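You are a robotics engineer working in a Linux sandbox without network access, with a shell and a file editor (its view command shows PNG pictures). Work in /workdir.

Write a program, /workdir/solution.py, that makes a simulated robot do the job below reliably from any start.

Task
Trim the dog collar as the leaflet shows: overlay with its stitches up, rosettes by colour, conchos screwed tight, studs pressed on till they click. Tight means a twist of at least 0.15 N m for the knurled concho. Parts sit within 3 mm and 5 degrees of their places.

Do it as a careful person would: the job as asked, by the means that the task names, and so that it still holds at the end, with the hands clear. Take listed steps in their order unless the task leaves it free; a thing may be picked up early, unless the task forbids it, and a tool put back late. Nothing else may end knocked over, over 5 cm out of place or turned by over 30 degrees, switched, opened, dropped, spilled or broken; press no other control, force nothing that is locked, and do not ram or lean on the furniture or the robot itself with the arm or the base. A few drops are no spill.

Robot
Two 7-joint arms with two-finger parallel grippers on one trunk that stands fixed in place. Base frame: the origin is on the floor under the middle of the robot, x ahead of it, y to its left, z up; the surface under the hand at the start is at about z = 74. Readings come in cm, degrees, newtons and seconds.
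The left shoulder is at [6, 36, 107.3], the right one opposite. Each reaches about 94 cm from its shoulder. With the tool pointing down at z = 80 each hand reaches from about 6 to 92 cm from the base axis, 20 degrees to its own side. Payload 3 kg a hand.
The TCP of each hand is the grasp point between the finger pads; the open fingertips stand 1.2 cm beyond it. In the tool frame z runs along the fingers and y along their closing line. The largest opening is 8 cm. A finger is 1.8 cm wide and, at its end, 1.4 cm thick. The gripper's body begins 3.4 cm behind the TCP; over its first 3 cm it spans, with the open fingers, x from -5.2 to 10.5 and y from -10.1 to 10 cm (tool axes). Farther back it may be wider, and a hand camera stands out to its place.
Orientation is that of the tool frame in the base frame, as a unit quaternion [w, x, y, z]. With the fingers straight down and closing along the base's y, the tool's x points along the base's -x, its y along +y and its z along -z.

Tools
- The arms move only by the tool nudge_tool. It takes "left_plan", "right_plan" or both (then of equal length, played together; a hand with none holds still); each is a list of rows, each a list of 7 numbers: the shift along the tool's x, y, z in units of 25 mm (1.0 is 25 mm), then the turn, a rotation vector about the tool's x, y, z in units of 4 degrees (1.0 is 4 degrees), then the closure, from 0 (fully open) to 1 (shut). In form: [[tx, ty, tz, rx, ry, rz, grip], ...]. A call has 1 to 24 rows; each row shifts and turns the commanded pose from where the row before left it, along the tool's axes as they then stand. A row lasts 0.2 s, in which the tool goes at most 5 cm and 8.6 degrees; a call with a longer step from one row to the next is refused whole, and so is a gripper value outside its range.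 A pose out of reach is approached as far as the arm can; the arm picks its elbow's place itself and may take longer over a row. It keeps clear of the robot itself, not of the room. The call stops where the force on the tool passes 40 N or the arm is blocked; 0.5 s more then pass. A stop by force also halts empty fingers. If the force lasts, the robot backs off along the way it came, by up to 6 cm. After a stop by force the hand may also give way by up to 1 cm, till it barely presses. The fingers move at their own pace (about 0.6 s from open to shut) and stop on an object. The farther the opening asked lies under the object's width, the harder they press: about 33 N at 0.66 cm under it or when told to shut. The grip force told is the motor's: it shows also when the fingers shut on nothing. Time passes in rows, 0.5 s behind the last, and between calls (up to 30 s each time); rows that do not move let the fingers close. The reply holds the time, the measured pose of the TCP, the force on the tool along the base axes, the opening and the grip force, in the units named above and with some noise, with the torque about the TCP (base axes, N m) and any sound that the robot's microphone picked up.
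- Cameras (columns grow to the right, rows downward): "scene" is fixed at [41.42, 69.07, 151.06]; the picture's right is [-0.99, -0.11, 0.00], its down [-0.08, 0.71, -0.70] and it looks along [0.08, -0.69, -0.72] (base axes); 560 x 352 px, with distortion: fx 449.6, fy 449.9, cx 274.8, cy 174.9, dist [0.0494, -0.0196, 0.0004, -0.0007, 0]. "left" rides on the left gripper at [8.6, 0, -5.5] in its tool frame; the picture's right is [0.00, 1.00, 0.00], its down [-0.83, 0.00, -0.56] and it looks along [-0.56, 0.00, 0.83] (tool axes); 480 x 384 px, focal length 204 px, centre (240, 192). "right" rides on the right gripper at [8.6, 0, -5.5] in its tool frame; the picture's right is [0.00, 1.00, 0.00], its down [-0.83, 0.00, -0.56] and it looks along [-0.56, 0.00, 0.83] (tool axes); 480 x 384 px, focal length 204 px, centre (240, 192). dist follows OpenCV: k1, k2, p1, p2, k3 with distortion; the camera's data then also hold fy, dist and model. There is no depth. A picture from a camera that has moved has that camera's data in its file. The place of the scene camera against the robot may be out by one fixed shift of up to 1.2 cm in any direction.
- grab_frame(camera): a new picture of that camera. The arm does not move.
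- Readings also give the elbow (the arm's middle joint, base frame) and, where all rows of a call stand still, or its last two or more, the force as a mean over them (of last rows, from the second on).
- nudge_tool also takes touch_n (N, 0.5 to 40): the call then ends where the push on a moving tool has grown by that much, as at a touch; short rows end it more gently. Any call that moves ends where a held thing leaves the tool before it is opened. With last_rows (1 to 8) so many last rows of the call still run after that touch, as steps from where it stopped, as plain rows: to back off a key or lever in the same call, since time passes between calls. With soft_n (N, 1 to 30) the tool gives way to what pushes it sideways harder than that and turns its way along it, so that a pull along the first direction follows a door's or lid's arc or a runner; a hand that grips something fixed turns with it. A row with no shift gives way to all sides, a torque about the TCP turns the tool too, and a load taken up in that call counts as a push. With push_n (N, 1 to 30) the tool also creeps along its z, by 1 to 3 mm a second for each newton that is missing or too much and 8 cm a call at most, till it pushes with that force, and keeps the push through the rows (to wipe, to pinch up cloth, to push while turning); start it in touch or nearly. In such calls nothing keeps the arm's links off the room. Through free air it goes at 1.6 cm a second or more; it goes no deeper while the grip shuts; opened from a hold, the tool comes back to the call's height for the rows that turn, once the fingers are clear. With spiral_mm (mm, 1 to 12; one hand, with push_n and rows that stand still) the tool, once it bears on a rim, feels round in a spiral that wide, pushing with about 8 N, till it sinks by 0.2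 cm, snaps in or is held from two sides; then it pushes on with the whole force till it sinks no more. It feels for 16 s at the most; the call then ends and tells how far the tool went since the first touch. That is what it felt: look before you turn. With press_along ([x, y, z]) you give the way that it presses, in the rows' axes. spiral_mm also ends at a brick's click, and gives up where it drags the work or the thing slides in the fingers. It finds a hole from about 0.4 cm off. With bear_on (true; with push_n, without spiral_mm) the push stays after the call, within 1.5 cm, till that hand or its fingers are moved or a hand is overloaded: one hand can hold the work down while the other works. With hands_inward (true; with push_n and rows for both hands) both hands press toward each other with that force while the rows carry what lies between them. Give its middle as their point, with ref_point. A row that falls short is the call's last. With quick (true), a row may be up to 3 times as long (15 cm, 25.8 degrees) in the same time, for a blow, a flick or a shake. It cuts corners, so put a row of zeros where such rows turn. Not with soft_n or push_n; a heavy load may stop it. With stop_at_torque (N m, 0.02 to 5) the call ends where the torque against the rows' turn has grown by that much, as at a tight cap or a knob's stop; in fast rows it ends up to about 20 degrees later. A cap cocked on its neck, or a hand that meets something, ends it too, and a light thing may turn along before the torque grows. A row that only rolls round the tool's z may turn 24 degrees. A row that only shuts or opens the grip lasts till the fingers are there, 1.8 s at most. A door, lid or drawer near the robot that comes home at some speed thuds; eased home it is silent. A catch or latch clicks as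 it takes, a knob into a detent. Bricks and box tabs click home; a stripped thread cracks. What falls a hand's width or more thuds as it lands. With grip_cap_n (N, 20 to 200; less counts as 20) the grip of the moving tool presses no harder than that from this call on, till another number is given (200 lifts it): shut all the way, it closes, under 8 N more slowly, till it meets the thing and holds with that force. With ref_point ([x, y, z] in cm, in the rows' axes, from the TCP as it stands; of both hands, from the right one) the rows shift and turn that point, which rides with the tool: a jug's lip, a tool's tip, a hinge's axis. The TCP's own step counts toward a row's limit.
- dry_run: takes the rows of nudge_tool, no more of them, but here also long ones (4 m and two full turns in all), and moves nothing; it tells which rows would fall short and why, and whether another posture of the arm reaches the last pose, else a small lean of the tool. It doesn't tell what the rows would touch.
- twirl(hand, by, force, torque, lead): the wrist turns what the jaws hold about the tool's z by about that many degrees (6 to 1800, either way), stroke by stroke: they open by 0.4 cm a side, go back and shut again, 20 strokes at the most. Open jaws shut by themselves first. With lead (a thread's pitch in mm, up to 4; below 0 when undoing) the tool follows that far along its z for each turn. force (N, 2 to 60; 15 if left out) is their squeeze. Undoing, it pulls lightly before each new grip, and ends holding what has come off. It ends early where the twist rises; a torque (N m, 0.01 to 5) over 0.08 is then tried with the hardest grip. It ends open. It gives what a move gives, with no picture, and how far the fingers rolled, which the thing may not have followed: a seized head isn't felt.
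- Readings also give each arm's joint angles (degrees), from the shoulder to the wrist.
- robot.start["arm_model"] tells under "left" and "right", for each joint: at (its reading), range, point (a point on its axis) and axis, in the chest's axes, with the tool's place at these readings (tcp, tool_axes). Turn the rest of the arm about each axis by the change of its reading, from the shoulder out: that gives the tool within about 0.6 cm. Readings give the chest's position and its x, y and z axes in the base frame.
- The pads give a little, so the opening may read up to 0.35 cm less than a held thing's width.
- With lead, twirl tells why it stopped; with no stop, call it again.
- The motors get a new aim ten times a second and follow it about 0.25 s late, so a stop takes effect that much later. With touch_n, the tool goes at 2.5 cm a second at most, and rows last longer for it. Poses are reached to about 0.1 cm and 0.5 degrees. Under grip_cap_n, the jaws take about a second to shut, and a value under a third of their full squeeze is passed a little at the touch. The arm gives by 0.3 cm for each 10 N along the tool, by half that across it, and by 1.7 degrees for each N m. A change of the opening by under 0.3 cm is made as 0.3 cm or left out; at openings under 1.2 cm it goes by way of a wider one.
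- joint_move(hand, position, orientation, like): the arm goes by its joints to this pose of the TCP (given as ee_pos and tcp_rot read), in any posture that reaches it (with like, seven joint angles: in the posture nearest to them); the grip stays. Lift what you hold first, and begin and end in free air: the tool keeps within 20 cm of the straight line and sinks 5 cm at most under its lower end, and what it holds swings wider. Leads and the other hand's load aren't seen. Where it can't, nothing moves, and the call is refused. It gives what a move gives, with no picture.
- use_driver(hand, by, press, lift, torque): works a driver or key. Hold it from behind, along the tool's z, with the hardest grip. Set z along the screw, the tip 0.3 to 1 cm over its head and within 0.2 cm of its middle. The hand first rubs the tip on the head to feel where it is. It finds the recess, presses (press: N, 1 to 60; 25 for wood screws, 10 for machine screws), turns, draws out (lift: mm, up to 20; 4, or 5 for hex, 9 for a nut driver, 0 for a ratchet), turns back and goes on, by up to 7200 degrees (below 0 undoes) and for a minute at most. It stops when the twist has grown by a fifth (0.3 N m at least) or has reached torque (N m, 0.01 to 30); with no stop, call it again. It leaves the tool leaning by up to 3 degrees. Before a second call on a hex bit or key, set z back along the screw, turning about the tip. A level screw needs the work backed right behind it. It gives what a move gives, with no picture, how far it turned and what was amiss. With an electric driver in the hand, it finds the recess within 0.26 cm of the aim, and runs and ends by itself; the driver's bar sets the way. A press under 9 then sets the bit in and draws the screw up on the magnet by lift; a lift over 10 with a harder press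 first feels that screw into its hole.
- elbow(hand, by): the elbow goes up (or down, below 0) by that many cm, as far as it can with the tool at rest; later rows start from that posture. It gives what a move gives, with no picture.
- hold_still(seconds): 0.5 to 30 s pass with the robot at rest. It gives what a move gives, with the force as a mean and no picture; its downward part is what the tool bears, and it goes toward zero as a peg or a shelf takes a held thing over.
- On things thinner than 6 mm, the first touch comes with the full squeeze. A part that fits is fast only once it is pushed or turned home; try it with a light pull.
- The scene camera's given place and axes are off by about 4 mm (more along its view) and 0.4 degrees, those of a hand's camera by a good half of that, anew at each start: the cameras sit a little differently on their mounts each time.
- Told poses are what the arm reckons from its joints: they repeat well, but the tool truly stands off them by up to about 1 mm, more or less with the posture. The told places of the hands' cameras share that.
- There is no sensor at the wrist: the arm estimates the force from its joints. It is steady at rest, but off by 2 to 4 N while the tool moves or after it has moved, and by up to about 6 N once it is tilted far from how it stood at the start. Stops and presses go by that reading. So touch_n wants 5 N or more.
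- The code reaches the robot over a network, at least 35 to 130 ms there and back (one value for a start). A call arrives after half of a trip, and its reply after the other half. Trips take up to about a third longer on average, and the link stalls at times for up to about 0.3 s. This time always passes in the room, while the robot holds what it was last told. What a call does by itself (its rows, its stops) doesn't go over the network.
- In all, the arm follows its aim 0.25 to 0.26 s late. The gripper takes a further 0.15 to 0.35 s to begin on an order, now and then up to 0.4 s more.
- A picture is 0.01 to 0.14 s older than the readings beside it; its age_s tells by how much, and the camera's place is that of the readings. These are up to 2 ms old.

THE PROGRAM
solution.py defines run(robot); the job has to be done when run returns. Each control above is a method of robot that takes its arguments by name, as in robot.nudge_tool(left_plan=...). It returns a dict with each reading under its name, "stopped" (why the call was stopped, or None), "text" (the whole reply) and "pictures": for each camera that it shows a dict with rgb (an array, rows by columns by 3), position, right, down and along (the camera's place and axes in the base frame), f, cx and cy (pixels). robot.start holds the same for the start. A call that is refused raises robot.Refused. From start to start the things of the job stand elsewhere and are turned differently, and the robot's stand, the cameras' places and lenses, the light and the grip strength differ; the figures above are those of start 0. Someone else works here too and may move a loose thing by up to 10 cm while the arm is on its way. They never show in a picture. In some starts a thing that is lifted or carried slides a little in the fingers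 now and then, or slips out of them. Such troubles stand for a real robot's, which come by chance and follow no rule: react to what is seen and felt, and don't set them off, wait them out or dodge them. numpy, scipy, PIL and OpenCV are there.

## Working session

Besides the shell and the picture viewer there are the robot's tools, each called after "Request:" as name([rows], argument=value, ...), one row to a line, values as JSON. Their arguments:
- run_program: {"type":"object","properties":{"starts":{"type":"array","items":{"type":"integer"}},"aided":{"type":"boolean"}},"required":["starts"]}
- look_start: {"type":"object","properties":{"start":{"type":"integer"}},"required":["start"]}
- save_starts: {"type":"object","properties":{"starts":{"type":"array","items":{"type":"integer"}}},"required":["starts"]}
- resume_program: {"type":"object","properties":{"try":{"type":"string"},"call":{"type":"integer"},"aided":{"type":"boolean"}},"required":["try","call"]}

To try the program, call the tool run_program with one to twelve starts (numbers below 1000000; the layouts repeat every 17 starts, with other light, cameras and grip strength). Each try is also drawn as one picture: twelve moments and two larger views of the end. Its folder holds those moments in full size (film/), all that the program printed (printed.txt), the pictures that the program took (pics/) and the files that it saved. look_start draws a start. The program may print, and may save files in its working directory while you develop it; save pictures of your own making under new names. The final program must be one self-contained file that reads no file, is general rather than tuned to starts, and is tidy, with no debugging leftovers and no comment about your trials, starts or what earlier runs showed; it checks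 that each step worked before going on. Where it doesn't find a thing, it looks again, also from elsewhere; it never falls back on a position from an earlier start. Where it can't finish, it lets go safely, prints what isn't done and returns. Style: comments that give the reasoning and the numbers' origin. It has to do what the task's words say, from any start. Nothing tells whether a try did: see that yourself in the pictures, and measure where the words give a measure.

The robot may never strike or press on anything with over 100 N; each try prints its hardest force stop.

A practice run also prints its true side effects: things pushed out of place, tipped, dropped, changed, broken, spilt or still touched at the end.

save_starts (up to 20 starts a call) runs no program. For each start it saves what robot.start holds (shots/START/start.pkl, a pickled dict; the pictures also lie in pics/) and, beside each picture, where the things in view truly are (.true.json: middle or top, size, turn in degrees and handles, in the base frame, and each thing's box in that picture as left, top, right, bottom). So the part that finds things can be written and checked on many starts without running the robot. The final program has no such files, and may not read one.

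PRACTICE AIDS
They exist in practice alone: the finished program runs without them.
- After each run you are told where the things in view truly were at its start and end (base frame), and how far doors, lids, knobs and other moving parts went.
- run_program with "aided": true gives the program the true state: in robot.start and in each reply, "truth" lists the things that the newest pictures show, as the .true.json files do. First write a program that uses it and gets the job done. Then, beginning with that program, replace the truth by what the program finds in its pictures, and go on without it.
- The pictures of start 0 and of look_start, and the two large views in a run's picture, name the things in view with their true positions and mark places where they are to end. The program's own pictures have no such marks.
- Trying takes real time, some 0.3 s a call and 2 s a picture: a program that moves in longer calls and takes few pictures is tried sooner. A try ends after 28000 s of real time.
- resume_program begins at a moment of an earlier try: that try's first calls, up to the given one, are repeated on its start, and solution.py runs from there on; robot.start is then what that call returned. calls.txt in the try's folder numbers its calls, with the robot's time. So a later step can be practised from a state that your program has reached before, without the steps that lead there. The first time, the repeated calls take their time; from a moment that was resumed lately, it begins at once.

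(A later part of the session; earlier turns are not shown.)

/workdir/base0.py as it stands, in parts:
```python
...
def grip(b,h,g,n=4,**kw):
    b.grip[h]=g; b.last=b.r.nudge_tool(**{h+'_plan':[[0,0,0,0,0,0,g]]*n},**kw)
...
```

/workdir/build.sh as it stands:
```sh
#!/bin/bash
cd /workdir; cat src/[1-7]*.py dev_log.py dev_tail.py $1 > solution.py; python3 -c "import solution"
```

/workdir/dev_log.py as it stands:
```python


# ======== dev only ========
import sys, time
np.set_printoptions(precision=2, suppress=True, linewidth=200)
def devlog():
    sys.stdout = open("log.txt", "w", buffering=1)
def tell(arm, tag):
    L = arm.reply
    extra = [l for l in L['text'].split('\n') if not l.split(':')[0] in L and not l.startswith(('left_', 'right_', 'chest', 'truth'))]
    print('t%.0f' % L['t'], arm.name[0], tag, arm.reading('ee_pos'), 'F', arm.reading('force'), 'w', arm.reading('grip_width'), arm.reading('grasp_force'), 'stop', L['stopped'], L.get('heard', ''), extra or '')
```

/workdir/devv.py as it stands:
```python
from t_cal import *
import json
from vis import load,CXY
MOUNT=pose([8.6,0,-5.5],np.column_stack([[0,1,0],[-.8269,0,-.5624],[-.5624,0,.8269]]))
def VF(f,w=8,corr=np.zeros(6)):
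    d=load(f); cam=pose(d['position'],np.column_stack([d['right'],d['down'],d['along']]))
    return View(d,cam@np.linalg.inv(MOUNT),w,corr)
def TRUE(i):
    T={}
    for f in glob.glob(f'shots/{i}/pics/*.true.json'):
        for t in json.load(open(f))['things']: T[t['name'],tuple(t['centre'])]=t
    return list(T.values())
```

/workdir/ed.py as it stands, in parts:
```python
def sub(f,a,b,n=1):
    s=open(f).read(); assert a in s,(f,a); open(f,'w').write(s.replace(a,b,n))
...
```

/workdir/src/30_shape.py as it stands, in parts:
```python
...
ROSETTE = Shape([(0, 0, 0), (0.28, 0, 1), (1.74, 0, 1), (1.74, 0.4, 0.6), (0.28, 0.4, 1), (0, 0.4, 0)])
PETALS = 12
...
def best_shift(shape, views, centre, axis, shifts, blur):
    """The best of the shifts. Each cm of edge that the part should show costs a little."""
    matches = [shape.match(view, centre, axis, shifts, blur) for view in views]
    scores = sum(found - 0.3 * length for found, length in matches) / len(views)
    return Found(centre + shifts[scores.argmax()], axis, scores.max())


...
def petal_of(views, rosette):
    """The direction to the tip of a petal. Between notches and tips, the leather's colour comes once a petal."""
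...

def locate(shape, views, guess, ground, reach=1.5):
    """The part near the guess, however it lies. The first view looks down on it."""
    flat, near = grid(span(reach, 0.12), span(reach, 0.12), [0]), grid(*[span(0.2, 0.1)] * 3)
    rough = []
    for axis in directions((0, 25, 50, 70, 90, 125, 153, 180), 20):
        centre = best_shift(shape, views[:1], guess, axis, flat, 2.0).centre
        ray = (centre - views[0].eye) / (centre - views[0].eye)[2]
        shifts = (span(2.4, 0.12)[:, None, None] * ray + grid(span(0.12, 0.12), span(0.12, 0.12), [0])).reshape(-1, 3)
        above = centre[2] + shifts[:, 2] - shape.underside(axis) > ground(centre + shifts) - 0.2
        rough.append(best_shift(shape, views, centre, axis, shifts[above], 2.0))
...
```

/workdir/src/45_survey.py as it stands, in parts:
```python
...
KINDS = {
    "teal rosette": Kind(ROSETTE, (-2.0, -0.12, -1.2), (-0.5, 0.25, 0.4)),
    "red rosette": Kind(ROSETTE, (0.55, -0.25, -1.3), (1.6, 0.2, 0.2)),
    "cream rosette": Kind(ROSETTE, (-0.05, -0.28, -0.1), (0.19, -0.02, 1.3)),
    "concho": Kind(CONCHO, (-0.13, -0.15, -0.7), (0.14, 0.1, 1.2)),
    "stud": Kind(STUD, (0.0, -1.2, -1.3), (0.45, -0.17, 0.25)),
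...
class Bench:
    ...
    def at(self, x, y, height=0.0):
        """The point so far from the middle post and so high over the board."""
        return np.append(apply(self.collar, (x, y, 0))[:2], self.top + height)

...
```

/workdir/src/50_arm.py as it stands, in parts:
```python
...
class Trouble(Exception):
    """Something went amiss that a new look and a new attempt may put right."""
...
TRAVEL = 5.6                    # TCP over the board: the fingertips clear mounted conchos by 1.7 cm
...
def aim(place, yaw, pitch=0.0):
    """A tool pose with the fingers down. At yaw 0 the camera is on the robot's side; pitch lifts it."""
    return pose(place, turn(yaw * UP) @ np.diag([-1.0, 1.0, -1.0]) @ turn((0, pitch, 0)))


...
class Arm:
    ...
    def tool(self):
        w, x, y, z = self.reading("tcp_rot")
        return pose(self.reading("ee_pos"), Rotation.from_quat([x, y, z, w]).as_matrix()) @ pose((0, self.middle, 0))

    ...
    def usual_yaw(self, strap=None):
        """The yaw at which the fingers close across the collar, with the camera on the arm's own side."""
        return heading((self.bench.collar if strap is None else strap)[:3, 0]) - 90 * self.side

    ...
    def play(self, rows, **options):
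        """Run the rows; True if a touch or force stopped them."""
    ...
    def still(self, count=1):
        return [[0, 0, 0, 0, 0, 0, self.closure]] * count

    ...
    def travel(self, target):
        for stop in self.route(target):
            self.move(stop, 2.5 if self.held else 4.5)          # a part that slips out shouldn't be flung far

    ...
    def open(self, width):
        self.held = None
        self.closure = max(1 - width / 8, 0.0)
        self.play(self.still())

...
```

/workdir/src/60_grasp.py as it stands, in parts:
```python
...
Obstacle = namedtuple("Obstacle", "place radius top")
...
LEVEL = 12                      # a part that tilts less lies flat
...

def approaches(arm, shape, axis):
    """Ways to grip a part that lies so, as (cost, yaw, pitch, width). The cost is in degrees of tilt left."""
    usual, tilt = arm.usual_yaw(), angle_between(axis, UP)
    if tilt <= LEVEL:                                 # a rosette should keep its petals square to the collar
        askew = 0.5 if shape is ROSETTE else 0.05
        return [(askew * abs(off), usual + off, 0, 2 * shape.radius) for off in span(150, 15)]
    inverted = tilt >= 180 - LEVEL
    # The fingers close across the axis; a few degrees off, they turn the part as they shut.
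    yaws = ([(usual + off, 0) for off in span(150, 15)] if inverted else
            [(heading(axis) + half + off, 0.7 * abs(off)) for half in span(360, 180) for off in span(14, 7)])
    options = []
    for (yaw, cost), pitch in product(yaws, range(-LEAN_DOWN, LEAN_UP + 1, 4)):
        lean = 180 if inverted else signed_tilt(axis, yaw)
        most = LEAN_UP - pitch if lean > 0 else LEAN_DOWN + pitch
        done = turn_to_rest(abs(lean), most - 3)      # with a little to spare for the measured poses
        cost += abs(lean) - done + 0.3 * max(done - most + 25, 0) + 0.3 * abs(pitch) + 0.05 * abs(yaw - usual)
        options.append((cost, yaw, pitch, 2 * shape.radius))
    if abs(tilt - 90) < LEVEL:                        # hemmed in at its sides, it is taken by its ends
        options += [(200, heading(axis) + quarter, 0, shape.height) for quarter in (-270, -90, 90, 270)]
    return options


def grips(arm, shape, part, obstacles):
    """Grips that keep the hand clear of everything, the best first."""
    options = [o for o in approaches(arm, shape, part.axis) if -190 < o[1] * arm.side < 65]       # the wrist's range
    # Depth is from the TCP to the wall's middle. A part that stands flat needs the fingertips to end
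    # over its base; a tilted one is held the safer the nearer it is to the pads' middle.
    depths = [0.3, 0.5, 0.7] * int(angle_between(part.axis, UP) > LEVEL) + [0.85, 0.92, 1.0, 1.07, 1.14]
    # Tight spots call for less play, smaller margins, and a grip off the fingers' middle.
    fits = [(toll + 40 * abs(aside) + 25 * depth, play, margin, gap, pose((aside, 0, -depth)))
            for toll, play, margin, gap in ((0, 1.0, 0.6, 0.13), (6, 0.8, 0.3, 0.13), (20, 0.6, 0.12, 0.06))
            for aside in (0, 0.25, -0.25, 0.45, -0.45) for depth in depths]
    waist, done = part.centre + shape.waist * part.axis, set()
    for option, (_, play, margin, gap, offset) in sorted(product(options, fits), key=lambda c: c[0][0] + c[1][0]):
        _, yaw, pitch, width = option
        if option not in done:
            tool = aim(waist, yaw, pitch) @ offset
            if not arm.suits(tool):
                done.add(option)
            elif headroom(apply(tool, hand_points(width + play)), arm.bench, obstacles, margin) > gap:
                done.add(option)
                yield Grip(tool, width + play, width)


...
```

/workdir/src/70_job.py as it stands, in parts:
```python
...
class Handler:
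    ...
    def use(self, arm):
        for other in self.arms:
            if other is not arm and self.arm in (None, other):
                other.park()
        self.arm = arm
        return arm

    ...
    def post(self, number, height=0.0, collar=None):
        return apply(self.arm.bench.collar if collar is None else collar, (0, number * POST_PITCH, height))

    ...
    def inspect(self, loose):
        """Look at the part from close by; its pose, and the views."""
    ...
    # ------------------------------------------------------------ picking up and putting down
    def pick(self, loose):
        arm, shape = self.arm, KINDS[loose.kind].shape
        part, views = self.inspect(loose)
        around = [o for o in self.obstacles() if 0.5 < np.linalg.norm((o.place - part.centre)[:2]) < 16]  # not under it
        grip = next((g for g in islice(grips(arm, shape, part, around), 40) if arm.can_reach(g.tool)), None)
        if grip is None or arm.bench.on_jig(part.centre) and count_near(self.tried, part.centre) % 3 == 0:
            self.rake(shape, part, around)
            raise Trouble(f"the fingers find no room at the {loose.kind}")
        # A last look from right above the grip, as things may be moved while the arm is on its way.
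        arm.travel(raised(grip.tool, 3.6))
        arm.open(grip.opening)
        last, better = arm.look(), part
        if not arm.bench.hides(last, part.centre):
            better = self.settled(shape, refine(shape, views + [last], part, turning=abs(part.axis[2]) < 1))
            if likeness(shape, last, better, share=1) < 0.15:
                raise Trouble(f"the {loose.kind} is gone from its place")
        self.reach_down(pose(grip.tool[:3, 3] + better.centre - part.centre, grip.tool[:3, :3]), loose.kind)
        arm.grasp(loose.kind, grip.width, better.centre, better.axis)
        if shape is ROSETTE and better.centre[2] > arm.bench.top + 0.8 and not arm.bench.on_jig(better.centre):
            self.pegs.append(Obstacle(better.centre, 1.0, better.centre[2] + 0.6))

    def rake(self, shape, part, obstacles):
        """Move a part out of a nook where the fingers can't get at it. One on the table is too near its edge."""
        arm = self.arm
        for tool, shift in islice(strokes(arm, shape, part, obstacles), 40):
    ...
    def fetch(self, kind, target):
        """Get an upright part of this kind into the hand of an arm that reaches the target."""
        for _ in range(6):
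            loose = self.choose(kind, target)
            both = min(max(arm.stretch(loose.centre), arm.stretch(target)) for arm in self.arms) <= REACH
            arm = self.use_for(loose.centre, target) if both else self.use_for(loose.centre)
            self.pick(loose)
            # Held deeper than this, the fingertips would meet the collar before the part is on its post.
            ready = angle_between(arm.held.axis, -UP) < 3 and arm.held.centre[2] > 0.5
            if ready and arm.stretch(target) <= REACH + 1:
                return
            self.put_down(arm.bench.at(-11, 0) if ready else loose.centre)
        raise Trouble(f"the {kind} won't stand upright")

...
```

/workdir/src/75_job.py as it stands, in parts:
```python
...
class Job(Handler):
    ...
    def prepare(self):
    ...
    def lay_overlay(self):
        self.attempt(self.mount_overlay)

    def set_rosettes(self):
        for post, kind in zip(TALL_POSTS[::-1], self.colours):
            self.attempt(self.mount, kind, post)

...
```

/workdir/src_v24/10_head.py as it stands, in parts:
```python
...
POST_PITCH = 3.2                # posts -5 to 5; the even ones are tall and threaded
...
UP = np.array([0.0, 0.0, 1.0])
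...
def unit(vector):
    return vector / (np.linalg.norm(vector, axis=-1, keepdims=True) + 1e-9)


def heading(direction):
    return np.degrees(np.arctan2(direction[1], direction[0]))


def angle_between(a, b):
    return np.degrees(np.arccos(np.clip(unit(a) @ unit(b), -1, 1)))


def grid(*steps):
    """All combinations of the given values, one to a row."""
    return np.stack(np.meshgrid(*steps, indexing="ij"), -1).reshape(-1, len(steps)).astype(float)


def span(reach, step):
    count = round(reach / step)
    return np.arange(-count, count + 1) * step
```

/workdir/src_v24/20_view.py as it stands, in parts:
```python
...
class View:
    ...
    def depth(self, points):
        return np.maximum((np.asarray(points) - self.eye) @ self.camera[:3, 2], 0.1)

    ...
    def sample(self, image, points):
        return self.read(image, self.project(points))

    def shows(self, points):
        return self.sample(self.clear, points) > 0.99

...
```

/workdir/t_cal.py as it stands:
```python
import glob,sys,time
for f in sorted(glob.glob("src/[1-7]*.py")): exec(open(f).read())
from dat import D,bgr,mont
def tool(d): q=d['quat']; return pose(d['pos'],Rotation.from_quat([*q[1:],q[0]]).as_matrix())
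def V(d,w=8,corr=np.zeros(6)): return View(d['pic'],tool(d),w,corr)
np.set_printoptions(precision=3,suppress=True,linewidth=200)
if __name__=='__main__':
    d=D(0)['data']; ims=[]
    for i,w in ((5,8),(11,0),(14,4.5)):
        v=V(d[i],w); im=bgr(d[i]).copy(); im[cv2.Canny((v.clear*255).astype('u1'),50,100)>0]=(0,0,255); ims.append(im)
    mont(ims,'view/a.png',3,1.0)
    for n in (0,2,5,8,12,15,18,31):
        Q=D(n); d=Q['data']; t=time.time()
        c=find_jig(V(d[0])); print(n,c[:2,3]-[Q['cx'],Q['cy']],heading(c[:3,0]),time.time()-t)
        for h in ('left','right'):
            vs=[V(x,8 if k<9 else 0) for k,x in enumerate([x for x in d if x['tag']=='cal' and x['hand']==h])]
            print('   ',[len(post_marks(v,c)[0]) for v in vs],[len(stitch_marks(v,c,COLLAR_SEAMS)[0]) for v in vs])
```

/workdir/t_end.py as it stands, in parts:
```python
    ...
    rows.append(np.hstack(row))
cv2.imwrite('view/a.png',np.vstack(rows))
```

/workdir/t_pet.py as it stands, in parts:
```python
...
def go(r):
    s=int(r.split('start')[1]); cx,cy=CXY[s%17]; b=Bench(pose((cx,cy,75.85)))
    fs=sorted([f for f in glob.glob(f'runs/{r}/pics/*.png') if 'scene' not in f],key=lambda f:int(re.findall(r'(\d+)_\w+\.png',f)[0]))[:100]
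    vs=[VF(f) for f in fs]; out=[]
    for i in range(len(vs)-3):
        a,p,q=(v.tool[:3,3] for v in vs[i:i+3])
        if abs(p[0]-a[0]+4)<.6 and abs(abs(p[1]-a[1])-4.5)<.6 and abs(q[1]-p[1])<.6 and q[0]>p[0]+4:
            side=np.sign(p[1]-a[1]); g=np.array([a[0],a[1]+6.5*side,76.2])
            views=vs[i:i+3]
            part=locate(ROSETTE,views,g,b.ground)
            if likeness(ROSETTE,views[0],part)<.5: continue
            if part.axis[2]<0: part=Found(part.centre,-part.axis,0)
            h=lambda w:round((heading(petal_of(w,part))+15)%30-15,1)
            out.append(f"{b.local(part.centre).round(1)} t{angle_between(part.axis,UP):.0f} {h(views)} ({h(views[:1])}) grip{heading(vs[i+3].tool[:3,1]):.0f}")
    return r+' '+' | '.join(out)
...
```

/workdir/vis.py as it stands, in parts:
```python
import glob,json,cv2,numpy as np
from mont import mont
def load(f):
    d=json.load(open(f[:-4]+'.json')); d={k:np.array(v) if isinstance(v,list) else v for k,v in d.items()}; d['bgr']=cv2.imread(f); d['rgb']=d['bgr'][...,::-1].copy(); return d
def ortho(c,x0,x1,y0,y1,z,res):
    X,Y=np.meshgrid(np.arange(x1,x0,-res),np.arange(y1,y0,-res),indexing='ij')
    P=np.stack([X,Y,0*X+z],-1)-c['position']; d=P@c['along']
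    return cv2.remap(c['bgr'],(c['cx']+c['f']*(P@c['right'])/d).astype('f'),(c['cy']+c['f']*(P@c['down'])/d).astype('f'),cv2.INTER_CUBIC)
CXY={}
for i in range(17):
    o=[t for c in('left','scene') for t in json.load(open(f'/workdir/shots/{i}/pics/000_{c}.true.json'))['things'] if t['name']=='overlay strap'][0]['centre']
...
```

```bash
cd /workdir && time OMP_NUM_THREADS=1 OPENBLAS_NUM_THREADS=1 timeout 300 python3 t_pet.py 027_start{212,215,218,219,220,210,213} 026_start{208,209,211,216} | sed 's/\[[^]]*\] //g'
```

```text
027_start212 t0 0.1 (0.1) grip-180 | t0 0.4 (0.3) grip0 | t0 0.7 (0.8) grip-179 | t0 0.2 (0.0) grip-179 | t0 0.4 (0.3) grip0 | t26 1.5 (1.1) grip-180 | t0 1.5 (-3.2) grip-180 | t0 2.1 (1.6) grip-180
027_start215 t0 0.4 (0.5) grip0 | t0 0.3 (0.0) grip-0 | t0 0.4 (0.6) grip-179 | t0 0.3 (0.4) grip-180 | t0 0.2 (-0.1) grip-0
027_start218 t0 0.5 (0.6) grip-0 | t0 0.8 (0.7) grip-1 | t0 0.4 (0.6) grip180 | t0 0.0 (-0.2) grip179 | t0 0.5 (0.7) grip-0
027_start219 t0 0.2 (0.0) grip0 | t0 0.2 (-0.0) grip-0 | t0 0.2 (0.2) grip-180 | t0 0.0 (-0.1) grip-180 | t0 0.1 (-0.1) grip0
027_start220 t0 -0.3 (-0.4) grip180 | t0 -0.2 (-0.2) grip-180 | t0 0.6 (0.9) grip-180 | t0 0.3 (0.3) grip-180 | t0 0.3 (0.2) grip0
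027_start210 t0 -0.2 (-0.2) grip180 | t0 0.1 (0.3) grip180 | t0 -0.0 (-0.0) grip180 | t0 -0.2 (0.2) grip180 | t0 0.2 (-0.3) grip0 | t0 14.9 (-4.3) grip180 | t0 -10.5 (14.0) grip180
027_start213 t0 0.5 (0.4) grip-0 | t0 0.3 (0.1) grip0 | t0 -0.1 (-0.4) grip180 | t0 0.2 (-0.2) grip180 | t0 0.3 (0.3) grip0
026_start208 t0 0.5 (0.3) grip-0 | t0 0.5 (0.1) grip-0 | t0 -0.0 (-0.2) grip180 | t0 -0.1 (-0.5) grip-180 | t0 0.1 (0.1) grip-0 | t0 -7.2 (-8.2) grip-180
026_start209 t0 -0.2 (0.1) grip-180 | t0 0.2 (0.3) grip-0 | t0 0.1 (0.1) grip180 | t0 -0.1 (0.1) grip180 | t0 0.4 (0.3) grip-0 | t0 0.8 (2.1) grip180
026_start211 t0 0.2 (0.2) grip-0 | t0 0.1 (-0.1) grip-0 | t0 0.6 (0.8) grip-179 | t0 0.4 (0.4) grip-180 | t0 0.3 (0.3) grip-0
026_start216 t0 0.1 (0.2) grip-0 | t0 0.2 (0.4) grip0 | t0 0.4 (0.6) grip-180 | t0 0.4 (0.2) grip180 | t0 0.4 (0.6) grip0
real	1m54.668s
user	1m48.935s
sys	0m3.312s
```

```bash
cd /workdir && cat > t_r.py <<'EOF'
from devv import *
import re
r='027_start213'; cx,cy=CXY[9]
fs=sorted([f for f in glob.glob(f'runs/{r}/pics/*.png') if 'scene' not in f],key=lambda f:int(re.findall(r'(\d+)_\w+\.png',f)[0]))
ims=[]
for f in fs:
    n=int(re.findall(r'(\d+)_\w+\.png',f)[0])
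    if not 255<n<560: continue
    v=VF(f,4.4)
    for c in (np.array([cx,cy-6.4,76.55]),):
        if v.depth(c)<17 and v.shows(c) and unit(c-v.eye)[2]<-0.6:
            g=grid(np.linspace(2.4,-2.4,170),np.linspace(2.4,-2.4,170),[0]).reshape(170,170,3)+c
            im=v.sample(v.rgb,g)[...,::-1]; im=(im*min(3,170/np.percentile(im,90))).clip(0,255).astype('u1').copy()
            p=best_shift(ROSETTE,[v],c-.2*UP,UP,grid(span(.4,.04),span(.4,.04),[0]),.7)
            cv2.putText(im,f'{n} {(heading(petal_of([v],p))+15)%30-15:.0f}',(2,14),0,.5,(255,255,255)); ims.append(im)
ims+= [ims[0]*0]*(-len(ims)%8)
cv2.imwrite('view/a.png',np.vstack([np.hstack(ims[i:i+8]) for i in range(0,len(ims),8)]))
EOF
timeout 200 python3 t_r.py; sed -n '205,250p' runs/027_start213/calls.txt | awk '{printf "%s:%s%s ", $1,$2,substr($4,1,1)}'
```

```text
205:229.1n 206:231.7n 207:232.5n 208:233.3n 209:233.4g 210:234.4n 211:235.4n 212:236.4n 213:239.8n 214:240.9n 215:241.9n 216:242.7n 217:243.5n 218:244.3n 219:245.1n 220:245.2g 221:246.0n 222:247.2n 223:248.5n 224:248.6g 225:249.6n 226:250.4n 227:250.5g 228:251.5n 229:252.3n 230:252.4g 231:253.3d 232:254.1n 233:254.9n 234:256.1n 235:256.9n 236:256.9g 237:257.8n 238:259.5n 239:260.9n 240:263.0n 241:264.0n 242:264.8n 243:266.4n 244:267.2n 245:268.0n 246:268.0g 247:269.2n 248:270.2n 249:271.4n 250:274.8n 
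```

View /workdir/view/a.png

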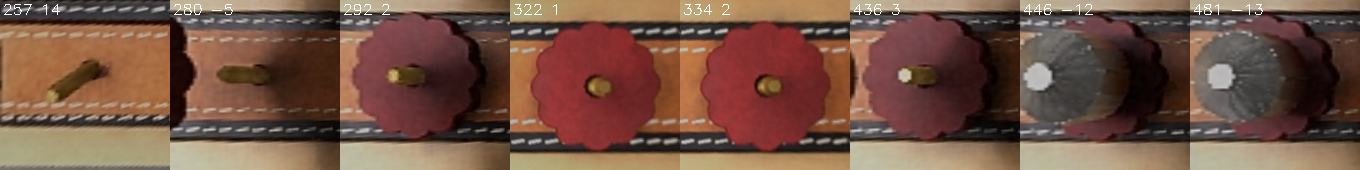

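```bash
cd /workdir && cat xs2.py; cat > /tmp/fix.py <<'EOF'
from ed import sub
sub('src/30_shape.py', '''def locate(shape, views, guess, ground, reach=1.5):
''', '''def off_square(petal, yaw):
    """By how much a rosette with a petal this way is turned from having one at this yaw."""
    pitch = 360 / PETALS
    return (heading(petal) - yaw + pitch / 2) % pitch - pitch / 2


def locate(shape, views, guess, ground, reach=1.5):
''')
sub('src/60_grasp.py', '''def approaches(arm, shape, axis):
''', '''def approaches(arm, shape, axis, petal):
''')
sub('src/60_grasp.py', '''    if tilt <= LEVEL:                                 # a rosette should keep its petals square to the collar
        askew = 0.5 if shape is ROSETTE else 0.05
        return [(askew * abs(off), usual + off, 0, 2 * shape.radius) for off in span(150, 15)]
''', '''    if tilt <= LEVEL and shape is ROSETTE:            # taken by two petals' tips, it comes square onto the collar
        square = usual + off_square(petal, usual)
        return [(0.3 * abs(off) + 4 * (off % 30), square + off, 0, 2 * shape.radius) for off in span(150, 15)]
    if tilt <= LEVEL:
        return [(0.05 * abs(off), usual + off, 0, 2 * shape.radius) for off in span(150, 15)]
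''')
sub('src/60_grasp.py', '''def grips(arm, shape, part, obstacles):
    """Grips that keep the hand clear of everything, the best first."""
    options = [o for o in approaches(arm, shape, part.axis) if -190 < o[1] * arm.side < 65]       # the wrist's range
''', '''def grips(arm, shape, part, petal, obstacles):
    """Grips that keep the hand clear of everything, the best first."""
    options = [o for o in approaches(arm, shape, part.axis, petal) if -190 < o[1] * arm.side < 65]  # the wrist's range
''')
sub('src/70_job.py', '''    def pick(self, loose):
        arm, shape = self.arm, KINDS[loose.kind].shape
        part, views = self.inspect(loose)
''', '''    def pick(self, loose):
        """Pick a part up; True if it is held fit to go on a post."""
        arm, shape = self.arm, KINDS[loose.kind].shape
        part, views = self.inspect(loose)
        petal = petal_of(views, part) if shape is ROSETTE else None
''')
sub('src/70_job.py', '''islice(grips(arm, shape, part, around), 40)''', '''islice(grips(arm, shape, part, petal, around), 40)''')
sub('src/70_job.py', '''            self.pegs.append(Obstacle(better.centre, 1.0, better.centre[2] + 0.6))
''', '''            self.pegs.append(Obstacle(better.centre, 1.0, better.centre[2] + 0.6))
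        square = petal is None or abs(off_square(petal @ grip.tool[:3, :3], 0)) < 3
        # Held deeper than this, the fingertips would meet the collar before the part is on its post.
        return square and angle_between(arm.held.axis, -UP) < 3 and arm.held.centre[2] > 0.5
''')
sub('src/70_job.py', '''            self.pick(loose)
            # Held deeper than this, the fingertips would meet the collar before the part is on its post.
            ready = angle_between(arm.held.axis, -UP) < 3 and arm.held.centre[2] > 0.5
''', '''            ready = self.pick(loose)
''')
EOF
PYTHONPATH=. python3 /tmp/fix.py; cat src/*.py | awk '{ if (length($0) > 120) print FNR": "$0 }'; grep -n "grips(\|approaches(" *.py | grep -v "^solution"
```

```text
import random
DROPS = {'rosette': [4], 'concho': [4, 6], 'stud': [3, 7]}
ST = dict(count={}, rng=None, tight=0)
_h0 = Job.hover
def _h(self, post, height, offset=np.eye(4)):
    arm = self.arm
    if arm.held:
        rng = ST['rng'] = ST['rng'] or random.Random(str(self.robot.start['left_ee_pos']) + str(arm.correction) + SEED)
        k = arm.held.kind.split()[-1]; ST['count'][k] = ST['count'].get(k, 0) + 1
        if ST['count'][k] in DROPS[k]:
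            w = {'rosette': 3, 'concho': 2.2, 'stud': 1.4}[k]
            x, y = rng.uniform(-w, w), post * POST_PITCH + rng.uniform(-w, w)
            pitch = 0 if k == 'rosette' else rng.choice([0, 20, 35])
            arm.travel(aim(arm.bench.at(x, y, 0.45 + 2.6 + 1.2), arm.usual_yaw(), 0)); arm.move(aim(arm.tool[:3, 3], arm.usual_yaw(), pitch))
            print('DROP', arm.held.kind, 'at %.1f %.1f' % (x, y), pitch)
            arm.open(arm.held_width + 0.7); arm.play(arm.still(3))
            raise Trouble('induced drop')
    return _h0(self, post, height, offset)
Job.hover = _h
_t0 = Job.tighten
def _t(self, post):
    ST['tight'] += 1
    if ST['tight'] <= REAL: _t0(self, post)
Job.tighten = _t
_a0 = Job.attempt
def _a(self, *a):
    try: return _a0(self, *a)
    except Stuck as e:
        print('Stuck', e, a[1:]); ST['stuck'] = ST.get('stuck', 0) + 1
        if ST['stuck'] > 1: raise
        self.clear_hand()
Job.attempt = _a
_wrap(Job, 'rake', lambda j, r, a, k: _p(j, 'raked', j.arm.bench.local(a[1].centre), '->', j.arm.bench.local(j.arm.tool[:3, 3]), j.arm.reading('force')))
SEED, REAL = 'b', 5
t_w.py:18:    g=list(islice(grips(arm,shape,part,O),2)); t1=time.time()
t_x.py:7:for g in islice(grips(arm,CONCHO,part,O),8): print(g.tool[:3,3],g.opening,'yaw %.0f pitch %.0f'%(arm.yaw_of(g.tool),np.degrees(np.arcsin(g.tool[2,0]))),'%.1f'%(time.time()-t))
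```

```bash
cd /workdir && cat > x_ro.py <<'EOF'
import random
ST = dict(n=0, rng=None)
_h0 = Job.hover
def _h(self, post, height, offset=np.eye(4)):
    arm = self.arm
    if arm.held:
        rng = ST['rng'] = ST['rng'] or random.Random(str(arm.correction) + 'r')
        ST['n'] += 1
        if ST['n'] in (2, 5):
            x, y = rng.uniform(-2, 7), post * POST_PITCH + rng.uniform(-4, 4)
            arm.travel(aim(arm.bench.at(x, y, TRAVEL), arm.usual_yaw() + rng.uniform(-15, 15)))
            print('DROP', arm.held.kind, 'at %.1f %.1f' % (x, y))
            arm.open(arm.held_width + 0.7); arm.play(arm.still(3))
            raise Trouble('induced drop')
    return _h0(self, post, height, offset)
Job.hover = _h
def work(job):
    job.prepare(); job.lay_overlay(); job.set_rosettes()
    job.arm.travel(job.arm.tool); job.use(job.arms[1])
EOF
./build.sh x_ro.py
```

```text
(no output)
```

Request:
run_program(starts=[3,4,6,9,10,13,16,8], aided=true)

```text
start 3: the program ran to its end; ended at 509 s after 471 calls; force stops 0; side effects: none; picture: runs/028_start3/film.png
truly, at the start (base frame, cm): overlay strap middle [74.7, 6.5, 76.3], turned -90.0 degrees; teal leather rosette middle [69.0, 28.5, 76.4], turned -90.0 degrees; red leather rosette middle [69.0, -7.5, 76.4], turned -90.0 degrees; cream leather rosette middle [69.0, -15.5, 76.4], turned -90.0 degrees; red leather rosette middle [69.0, 20.5, 76.4], turned -90.0 degrees; teal leather rosette middle [69.0, 12.5, 76.4], turned -90.0 degrees; knurled concho middle [52.7, 34.9, 76.1], turned 119.0 degrees; knurled concho middle [52.4, 24.3, 76.1], turned -90.0 degrees; knurled concho middle [51.2, 11.7, 76.1], turned 78.0 degrees; knurled concho middle [46.4, 22.1, 76.1], turned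 -123.0 degrees; knurled concho middle [46.3, 16.4, 76.1], turned 72.0 degrees; brass stud middle [53.6, 1.7, 76.0], turned 80.0 degrees; brass stud middle [54.3, -8.5, 76.0], turned 168.0 degrees; brass stud middle [55.0, -11.5, 76.0], turned 90.0 degrees; brass stud middle [44.7, 0.0, 76.0], turned -176.0 degrees; brass stud middle [44.7, -3.6, 76.0], turned 100.0 degrees
truly, at the end (base frame, cm): overlay strap middle [62.0, 6.6, 76.0], turned -90.0 degrees; teal leather rosette middle [62.1, -6.2, 76.4], turned -90.0 degrees; red leather rosette middle [62.1, 0.2, 76.4], turned -61.0 degrees; cream leather rosette middle [62.1, 6.6, 76.4], turned -90.0 degrees; red leather rosette middle [62.0, 12.9, 76.4], turned -114.0 degrees; teal leather rosette middle [62.1, 19.3, 76.4], turned -90.0 degrees; knurled concho middle [52.7, 34.9, 76.1], turned 119.0 degrees; knurled concho middle [52.4, 24.3, 76.1], turned -90.0 degrees; knurled concho middle [51.2, 11.7, 76.1], turned 78.0 degrees; knurled concho middle [46.4, 22.1, 76.1], turned -123.0 degrees; knurled concho middle [46.3, 16.4, 76.1], turned 72.0 degrees; brass stud middle [53.6, 1.7, 76.0], turned 80.0 degrees; brass stud middle [54.3, -8.5, 76.0], turned 168.0 degrees; brass stud middle [55.0, -11.5, 76.0], turned 90.0 degrees; brass stud middle [44.7, 0.0, 76.0], turned -176.0 degrees; brass stud middle [44.7, -3.6, 76.0], turned 100.0 degrees
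509.4

start 4: the program ran to its end; ended at 516 s after 449 calls; force stops 0; side effects: none; picture: runs/028_start4/film.png
truly, at the start (base frame, cm): overlay strap middle [79.7, -3.5, 76.3], turned -90.0 degrees; teal leather rosette middle [74.0, 18.5, 76.4], turned -90.0 degrees; red leather rosette middle [74.0, -17.5, 76.4], turned -90.0 degrees; cream leather rosette middle [74.0, -25.5, 76.4], turned -90.0 degrees; red leather rosette middle [74.0, 10.5, 76.4], turned -90.0 degrees; teal leather rosette middle [74.0, 2.5, 76.4], turned -90.0 degrees; knurled concho middle [60.0, 18.5, 76.1], turned 90.0 degrees; knurled concho middle [60.0, 12.5, 76.1], turned 90.0 degrees; knurled concho middle [60.3, -1.7, 76.1], turned 6.0 degrees; knurled concho middle [53.4, 9.5, 76.1], turned -151.0 degrees; knurled concho middle [57.8, 5.3, 76.1], turned -29.0 degrees; brass stud middle [61.4, -13.0, 76.0], turned -103.0 degrees; brass stud middle [60.0, -16.5, 76.0], turned 90.0 degrees; brass stud middle [60.3, -20.2, 76.0], turned -169.0 degrees; brass stud middle [56.5, -13.9, 76.0], turned -92.0 degrees; brass stud middle [55.7, -18.2, 76.0], turned -2.0 degrees
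truly, at the end (base frame, cm): overlay strap middle [67.0, -3.5, 76.0], turned -90.0 degrees; teal leather rosette middle [66.9, -16.2, 76.4], turned -90.0 degrees; red leather rosette middle [67.0, -9.9, 76.4], turned 1.0 degrees; cream leather rosette middle [67.0, -3.4, 76.4], turned -90.0 degrees; red leather rosette middle [67.0, 2.9, 76.4], turned -60.0 degrees; teal leather rosette middle [67.0, 9.3, 76.4], turned -90.0 degrees; knurled concho middle [60.0, 18.5, 76.1], turned 90.0 degrees; knurled concho middle [60.0, 12.5, 76.1], turned 90.0 degrees; knurled concho middle [60.3, -1.7, 76.1], turned 6.0 degrees; knurled concho middle [53.4, 9.5, 76.1], turned -152.0 degrees; knurled concho middle [57.8, 5.3, 76.1], turned -29.0 degrees; brass stud middle [61.4, -13.0, 76.0], turned -103.0 degrees; brass stud middle [60.0, -16.5, 76.0], turned 90.0 degrees; brass stud middle [60.3, -20.2, 76.0], turned -169.0 degrees; brass stud middle [56.5, -13.9, 76.0], turned -92.0 degrees; brass stud middle [55.7, -18.2, 76.0], turned -2.0 degrees
515.5

start 6: the program ran to its end; ended at 459 s after 440 calls; force stops 0; side effects: none; picture: runs/028_start6/film.png
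truly, at the start (base frame, cm): overlay strap middle [64.7, -3.5, 76.3], turned -90.0 degrees; teal leather rosette middle [59.0, 18.5, 76.4], turned -90.0 degrees; red leather rosette middle [59.0, -17.5, 76.4], turned -90.0 degrees; cream leather rosette middle [59.0, -25.5, 76.4], turned -90.0 degrees; red leather rosette middle [59.0, 10.5, 76.4], turned -90.0 degrees; teal leather rosette middle [59.0, 2.5, 76.4], turned -90.0 degrees; knurled concho middle [44.3, 24.6, 76.1], turned 93.0 degrees; knurled concho middle [45.0, 12.5, 76.1], turned 90.0 degrees; knurled concho middle [44.6, 4.5, 76.1], turned 161.0 degrees; knurled concho middle [36.8, 15.6, 76.1], turned 36.0 degrees; knurled concho middle [35.8, 3.6, 76.1], turned 170.0 degrees; brass stud middle [46.6, -13.0, 76.0], turned 25.0 degrees; brass stud middle [46.7, -18.0, 76.0], turned -94.0 degrees; brass stud middle [45.0, -21.5, 76.0], turned 90.0 degrees; brass stud middle [35.9, -13.6, 76.0], turned -54.0 degrees; brass stud middle [34.3, -18.5, 76.0], turned 4.0 degrees
truly, at the end (base frame, cm): overlay strap middle [52.1, -3.5, 76.0], turned -90.0 degrees; teal leather rosette middle [52.0, -16.3, 76.4], turned -90.0 degrees; red leather rosette middle [52.1, -9.8, 76.4], turned -29.0 degrees; cream leather rosette middle [52.1, -3.5, 76.4], turned -90.0 degrees; red leather rosette middle [52.0, 3.0, 76.4], turned -60.0 degrees; teal leather rosette middle [52.1, 9.3, 76.4], turned -90.0 degrees; knurled concho middle [44.3, 24.6, 76.1], turned 93.0 degrees; knurled concho middle [45.0, 12.5, 76.1], turned 90.0 degrees; knurled concho middle [44.6, 4.5, 76.1], turned 161.0 degrees; knurled concho middle [36.8, 15.6, 76.1], turned 36.0 degrees; knurled concho middle [35.8, 3.6, 76.1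], turned 170.0 degrees; brass stud middle [46.6, -13.0, 76.0], turned 25.0 degrees; brass stud middle [46.7, -18.0, 76.0], turned -94.0 degrees; brass stud middle [45.0, -21.5, 76.0], turned 90.0 degrees; brass stud middle [35.9, -13.6, 76.0], turned -54.0 degrees; brass stud middle [34.3, -18.5, 76.0], turned 4.0 degrees
459.1

start 9: the program ran to its end; ended at 519 s after 449 calls; force stops 0; side effects: none; picture: runs/028_start9/film.png
truly, at the start (base frame, cm): overlay strap middle [74.7, 1.5, 76.3], turned -90.0 degrees; teal leather rosette middle [69.0, 23.5, 76.4], turned -90.0 degrees; red leather rosette middle [69.0, -12.5, 76.4], turned -90.0 degrees; cream leather rosette middle [69.0, -20.5, 76.4], turned -90.0 degrees; red leather rosette middle [69.0, 15.5, 76.4], turned -90.0 degrees; teal leather rosette middle [69.0, 7.5, 76.4], turned -90.0 degrees; knurled concho middle [56.1, 25.5, 76.1], turned 87.0 degrees; knurled concho middle [55.0, 17.5, 76.1], turned 90.0 degrees; knurled concho middle [55.0, 11.5, 76.1], turned 90.0 degrees; knurled concho middle [45.5, 20.1, 76.1], turned 53.0 degrees; knurled concho middle [49.2, 8.4, 76.1], turned -175.0 degrees; brass stud middle [56.5, -4.6, 76.0], turned 143.0 degrees; brass stud middle [57.2, -10.2, 76.0], turned -175.0 degrees; brass stud middle [55.0, -16.5, 76.0], turned 90.0 degrees; brass stud middle [49.9, -4.6, 76.0], turned -42.0 degrees; brass stud middle [49.8, -8.3, 76.0], turned 30.0 degrees
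truly, at the end (base frame, cm): overlay strap middle [62.1, 1.6, 76.0], turned -90.0 degrees; teal leather rosette middle [62.1, -11.3, 76.4], turned -91.0 degrees; red leather rosette middle [62.1, -4.8, 76.4], turned -90.0 degrees; cream leather rosette middle [62.1, 1.6, 76.4], turned -91.0 degrees; red leather rosette middle [62.0, 7.9, 76.4], turned 0.0 degrees; teal leather rosette middle [62.1, 14.3, 76.4], turned -91.0 degrees; knurled concho middle [56.1, 25.5, 76.1], turned 87.0 degrees; knurled concho middle [55.0, 17.5, 76.1], turned 90.0 degrees; knurled concho middle [55.0, 11.5, 76.1], turned 90.0 degrees; knurled concho middle [45.5, 20.1, 76.1], turned 53.0 degrees; knurled concho middle [49.2, 8.4, 76.1], turned -175.0 degrees; brass stud middle [56.5, -4.6, 76.0], turned 143.0 degrees; brass stud middle [57.2, -10.2, 76.0], turned -175.0 degrees; brass stud middle [55.0, -16.5, 76.0], turned 90.0 degrees; brass stud middle [49.9, -4.6, 76.0], turned -42.0 degrees; brass stud middle [49.8, -8.3, 76.0], turned 30.0 degrees
519.1

start 10: the program ran to its end; ended at 694 s after 604 calls; force stops 0; side effects: none; picture: runs/028_start10/film.png
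truly, at the start (base frame, cm): overlay strap middle [74.7, 6.5, 76.3], turned -90.0 degrees; teal leather rosette middle [69.0, 28.5, 76.4], turned -90.0 degrees; red leather rosette middle [69.0, -7.5, 76.4], turned -90.0 degrees; cream leather rosette middle [69.0, -15.5, 76.4], turned -90.0 degrees; red leather rosette middle [69.0, 20.5, 76.4], turned -90.0 degrees; teal leather rosette middle [69.0, 12.5, 76.4], turned -90.0 degrees; knurled concho middle [56.0, 30.0, 76.1], turned -88.0 degrees; knurled concho middle [53.3, 25.4, 76.1], turned 122.0 degrees; knurled concho middle [54.1, 8.0, 76.1], turned 124.0 degrees; knurled concho middle [47.4, 25.3, 76.1], turned 53.0 degrees; knurled concho middle [50.2, 12.5, 76.1], turned 102.0 degrees; brass stud middle [52.7, 2.7, 76.0], turned 87.0 degrees; brass stud middle [55.0, -6.5, 76.0], turned 90.0 degrees; brass stud middle [55.6, -10.6, 76.0], turned 163.0 degrees; brass stud middle [45.0, 1.8, 76.0], turned -21.0 degrees; brass stud middle [46.4, -1.2, 76.0], turned -30.0 degrees
truly, at the end (base frame, cm): overlay strap middle [62.0, 6.5, 76.0], turned -90.0 degrees; teal leather rosette middle [61.9, -6.3, 76.4], turned -90.0 degrees; red leather rosette middle [61.9, 12.9, 76.4], turned -91.0 degrees; cream leather rosette middle [62.0, 6.5, 76.4], turned -91.0 degrees; red leather rosette middle [62.0, 0.1, 76.4], turned 89.0 degrees; teal leather rosette middle [61.9, 19.3, 76.4], turned -90.0 degrees; knurled concho middle [56.0, 30.0, 76.1], turned -88.0 degrees; knurled concho middle [53.3, 25.4, 76.1], turned 122.0 degrees; knurled concho middle [54.1, 8.0, 76.1], turned 124.0 degrees; knurled concho middle [47.4, 25.3, 76.1], turned 53.0 degrees; knurled concho middle [50.2, 12.5, 76.1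], turned 102.0 degrees; brass stud middle [52.7, 2.7, 76.0], turned 87.0 degrees; brass stud middle [55.0, -6.5, 76.0], turned 90.0 degrees; brass stud middle [55.6, -10.6, 76.0], turned 163.0 degrees; brass stud middle [45.0, 1.8, 76.0], turned -21.0 degrees; brass stud middle [46.4, -1.2, 76.0], turned -30.0 degrees
694.4

start 13: the program ran to its end; ended at 464 s after 414 calls; force stops 0; side effects: none; picture: runs/028_start13/film.png
truly, at the start (base frame, cm): overlay strap middle [69.7, 1.5, 76.3], turned -90.0 degrees; teal leather rosette middle [64.0, 23.5, 76.4], turned -90.0 degrees; red leather rosette middle [64.0, -12.5, 76.4], turned -90.0 degrees; cream leather rosette middle [64.0, -20.5, 76.4], turned -90.0 degrees; red leather rosette middle [64.0, 15.5, 76.4], turned -90.0 degrees; teal leather rosette middle [64.0, 7.5, 76.4], turned -90.0 degrees; knurled concho middle [46.9, 32.2, 76.1], turned -41.0 degrees; knurled concho middle [50.8, 17.3, 76.1], turned -94.0 degrees; knurled concho middle [48.4, 9.9, 76.1], turned 89.0 degrees; knurled concho middle [42.1, 18.1, 76.1], turned 112.0 degrees; knurled concho middle [42.4, 11.0, 76.1], turned -160.0 degrees; brass stud middle [46.2, -9.6, 76.0], turned -24.0 degrees; brass stud middle [52.3, -13.4, 76.0], turned -46.0 degrees; brass stud middle [50.0, -16.5, 76.0], turned 90.0 degrees; brass stud middle [41.6, -5.9, 76.0], turned -114.0 degrees; brass stud middle [40.6, -13.2, 76.0], turned 167.0 degrees
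truly, at the end (base frame, cm): overlay strap middle [57.0, 1.6, 76.0], turned -90.0 degrees; teal leather rosette middle [57.0, -11.3, 76.4], turned -90.0 degrees; red leather rosette middle [57.0, -4.8, 76.4], turned -28.0 degrees; cream leather rosette middle [57.0, 1.6, 76.4], turned -90.0 degrees; red leather rosette middle [56.9, 7.9, 76.4], turned -1.0 degrees; teal leather rosette middle [57.0, 14.3, 76.4], turned -91.0 degrees; knurled concho middle [46.9, 32.2, 76.1], turned -41.0 degrees; knurled concho middle [50.8, 17.3, 76.1], turned -94.0 degrees; knurled concho middle [48.4, 9.9, 76.1], turned 89.0 degrees; knurled concho middle [42.1, 18.1, 76.1], turned 112.0 degrees; knurled concho middle [42.4, 11.0, 76.1], turned -160.0 degrees; brass stud middle [46.2, -9.6, 76.0], turned -24.0 degrees; brass stud middle [52.3, -13.4, 76.0], turned -46.0 degrees; brass stud middle [50.0, -16.5, 76.0], turned 90.0 degrees; brass stud middle [41.6, -5.9, 76.0], turned -114.0 degrees; brass stud middle [40.6, -13.2, 76.0], turned 167.0 degrees
463.5

start 16: the program ran to its end; ended at 527 s after 461 calls; force stops 0; side effects: none; picture: runs/028_start16/film.png
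truly, at the start (base frame, cm): overlay strap middle [59.7, 1.5, 76.3], turned -90.0 degrees; teal leather rosette middle [54.0, 23.5, 76.4], turned -90.0 degrees; red leather rosette middle [54.0, -12.5, 76.4], turned -90.0 degrees; cream leather rosette middle [54.0, -20.5, 76.4], turned -90.0 degrees; red leather rosette middle [54.0, 15.5, 76.4], turned -90.0 degrees; teal leather rosette middle [54.0, 7.5, 76.4], turned -90.0 degrees; knurled concho middle [41.0, 22.5, 76.1], turned 108.0 degrees; knurled concho middle [40.0, 17.5, 76.1], turned 90.0 degrees; knurled concho middle [39.6, 3.8, 76.1], turned 22.0 degrees; knurled concho middle [32.3, 20.1, 76.1], turned 73.0 degrees; knurled concho middle [30.9, 9.1, 76.1], turned 49.0 degrees; brass stud middle [42.0, -3.0, 76.0], turned 119.0 degrees; brass stud middle [40.0, -11.5, 76.0], turned 90.0 degrees; brass stud middle [40.0, -16.5, 76.0], turned 90.0 degrees; brass stud middle [36.5, -5.0, 76.0], turned 130.0 degrees; brass stud middle [36.2, -11.7, 76.0], turned 157.0 degrees
truly, at the end (base frame, cm): overlay strap middle [47.0, 1.4, 76.0], turned -90.0 degrees; teal leather rosette middle [47.1, -11.3, 76.4], turned -90.0 degrees; red leather rosette middle [47.0, -4.9, 76.4], turned -1.0 degrees; cream leather rosette middle [47.0, 1.4, 76.4], turned -90.0 degrees; red leather rosette middle [47.0, 7.9, 76.4], turned -2.0 degrees; teal leather rosette middle [47.0, 14.2, 76.4], turned -91.0 degrees; knurled concho middle [41.0, 22.5, 76.1], turned 108.0 degrees; knurled concho middle [40.0, 17.5, 76.1], turned 90.0 degrees; knurled concho middle [39.6, 3.8, 76.1], turned 22.0 degrees; knurled concho middle [32.3, 20.1, 76.1], turned 73.0 degrees; knurled concho middle [30.9, 9.1, 76.1],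 turned 49.0 degrees; brass stud middle [41.9, -3.1, 76.0], turned 118.0 degrees; brass stud middle [40.0, -11.5, 76.0], turned 90.0 degrees; brass stud middle [40.0, -16.5, 76.0], turned 90.0 degrees; brass stud middle [36.5, -5.0, 76.0], turned 130.0 degrees; brass stud middle [36.2, -11.7, 76.0], turned 157.0 degrees
527.3

start 8: the program ran to its end; ended at 444 s after 403 calls; force stops 0; side effects: none; picture: runs/028_start8/film.png
truly, at the start (base frame, cm): overlay strap middle [69.7, -3.5, 76.3], turned -90.0 degrees; teal leather rosette middle [64.0, 18.5, 76.4], turned -90.0 degrees; red leather rosette middle [64.0, -17.5, 76.4], turned -90.0 degrees; cream leather rosette middle [64.0, -25.5, 76.4], turned -90.0 degrees; red leather rosette middle [64.0, 10.5, 76.4], turned -90.0 degrees; teal leather rosette middle [64.0, 2.5, 76.4], turned -90.0 degrees; knurled concho middle [46.8, 18.0, 76.1], turned -108.0 degrees; knurled concho middle [50.0, 12.5, 76.1], turned 90.0 degrees; knurled concho middle [46.7, -1.2, 76.1], turned 170.0 degrees; knurled concho middle [43.9, 9.1, 76.1], turned -67.0 degrees; knurled concho middle [40.7, -2.0, 76.1], turned 58.0 degrees; brass stud middle [50.0, -11.5, 76.0], turned 90.0 degrees; brass stud middle [47.2, -18.1, 76.0], turned 11.0 degrees; brass stud middle [50.1, -20.0, 76.0], turned 87.0 degrees; brass stud middle [44.5, -11.5, 76.0], turned 90.0 degrees; brass stud middle [44.5, -16.5, 76.0], turned 90.0 degrees
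truly, at the end (base frame, cm): overlay strap middle [57.0, -3.4, 76.0], turned -90.0 degrees; teal leather rosette middle [56.9, -16.3, 76.4], turned -90.0 degrees; red leather rosette middle [57.0, -9.8, 76.4], turned 0.0 degrees; cream leather rosette middle [57.0, -3.4, 76.4], turned -90.0 degrees; red leather rosette middle [57.0, 3.0, 76.4], turned 179.0 degrees; teal leather rosette middle [57.0, 9.3, 76.4], turned -90.0 degrees; knurled concho middle [46.8, 18.0, 76.1], turned -108.0 degrees; knurled concho middle [50.0, 12.5, 76.1], turned 90.0 degrees; knurled concho middle [45.4, -6.9, 76.1], turned 169.0 degrees; knurled concho middle [43.9, 9.1, 76.1], turned -67.0 degrees; knurled concho middle [40.7, -2.0, 76.1], turned 58.0 degrees; brass stud middle [50.0, -11.5, 76.0], turned 90.0 degrees; brass stud middle [47.2, -18.1, 76.0], turned 11.0 degrees; brass stud middle [50.1, -20.0, 76.0], turned 87.0 degrees; brass stud middle [44.5, -11.5, 76.0], turned 90.0 degrees; brass stud middle [44.5, -16.5, 76.0], turned 90.0 degrees
444.2
```

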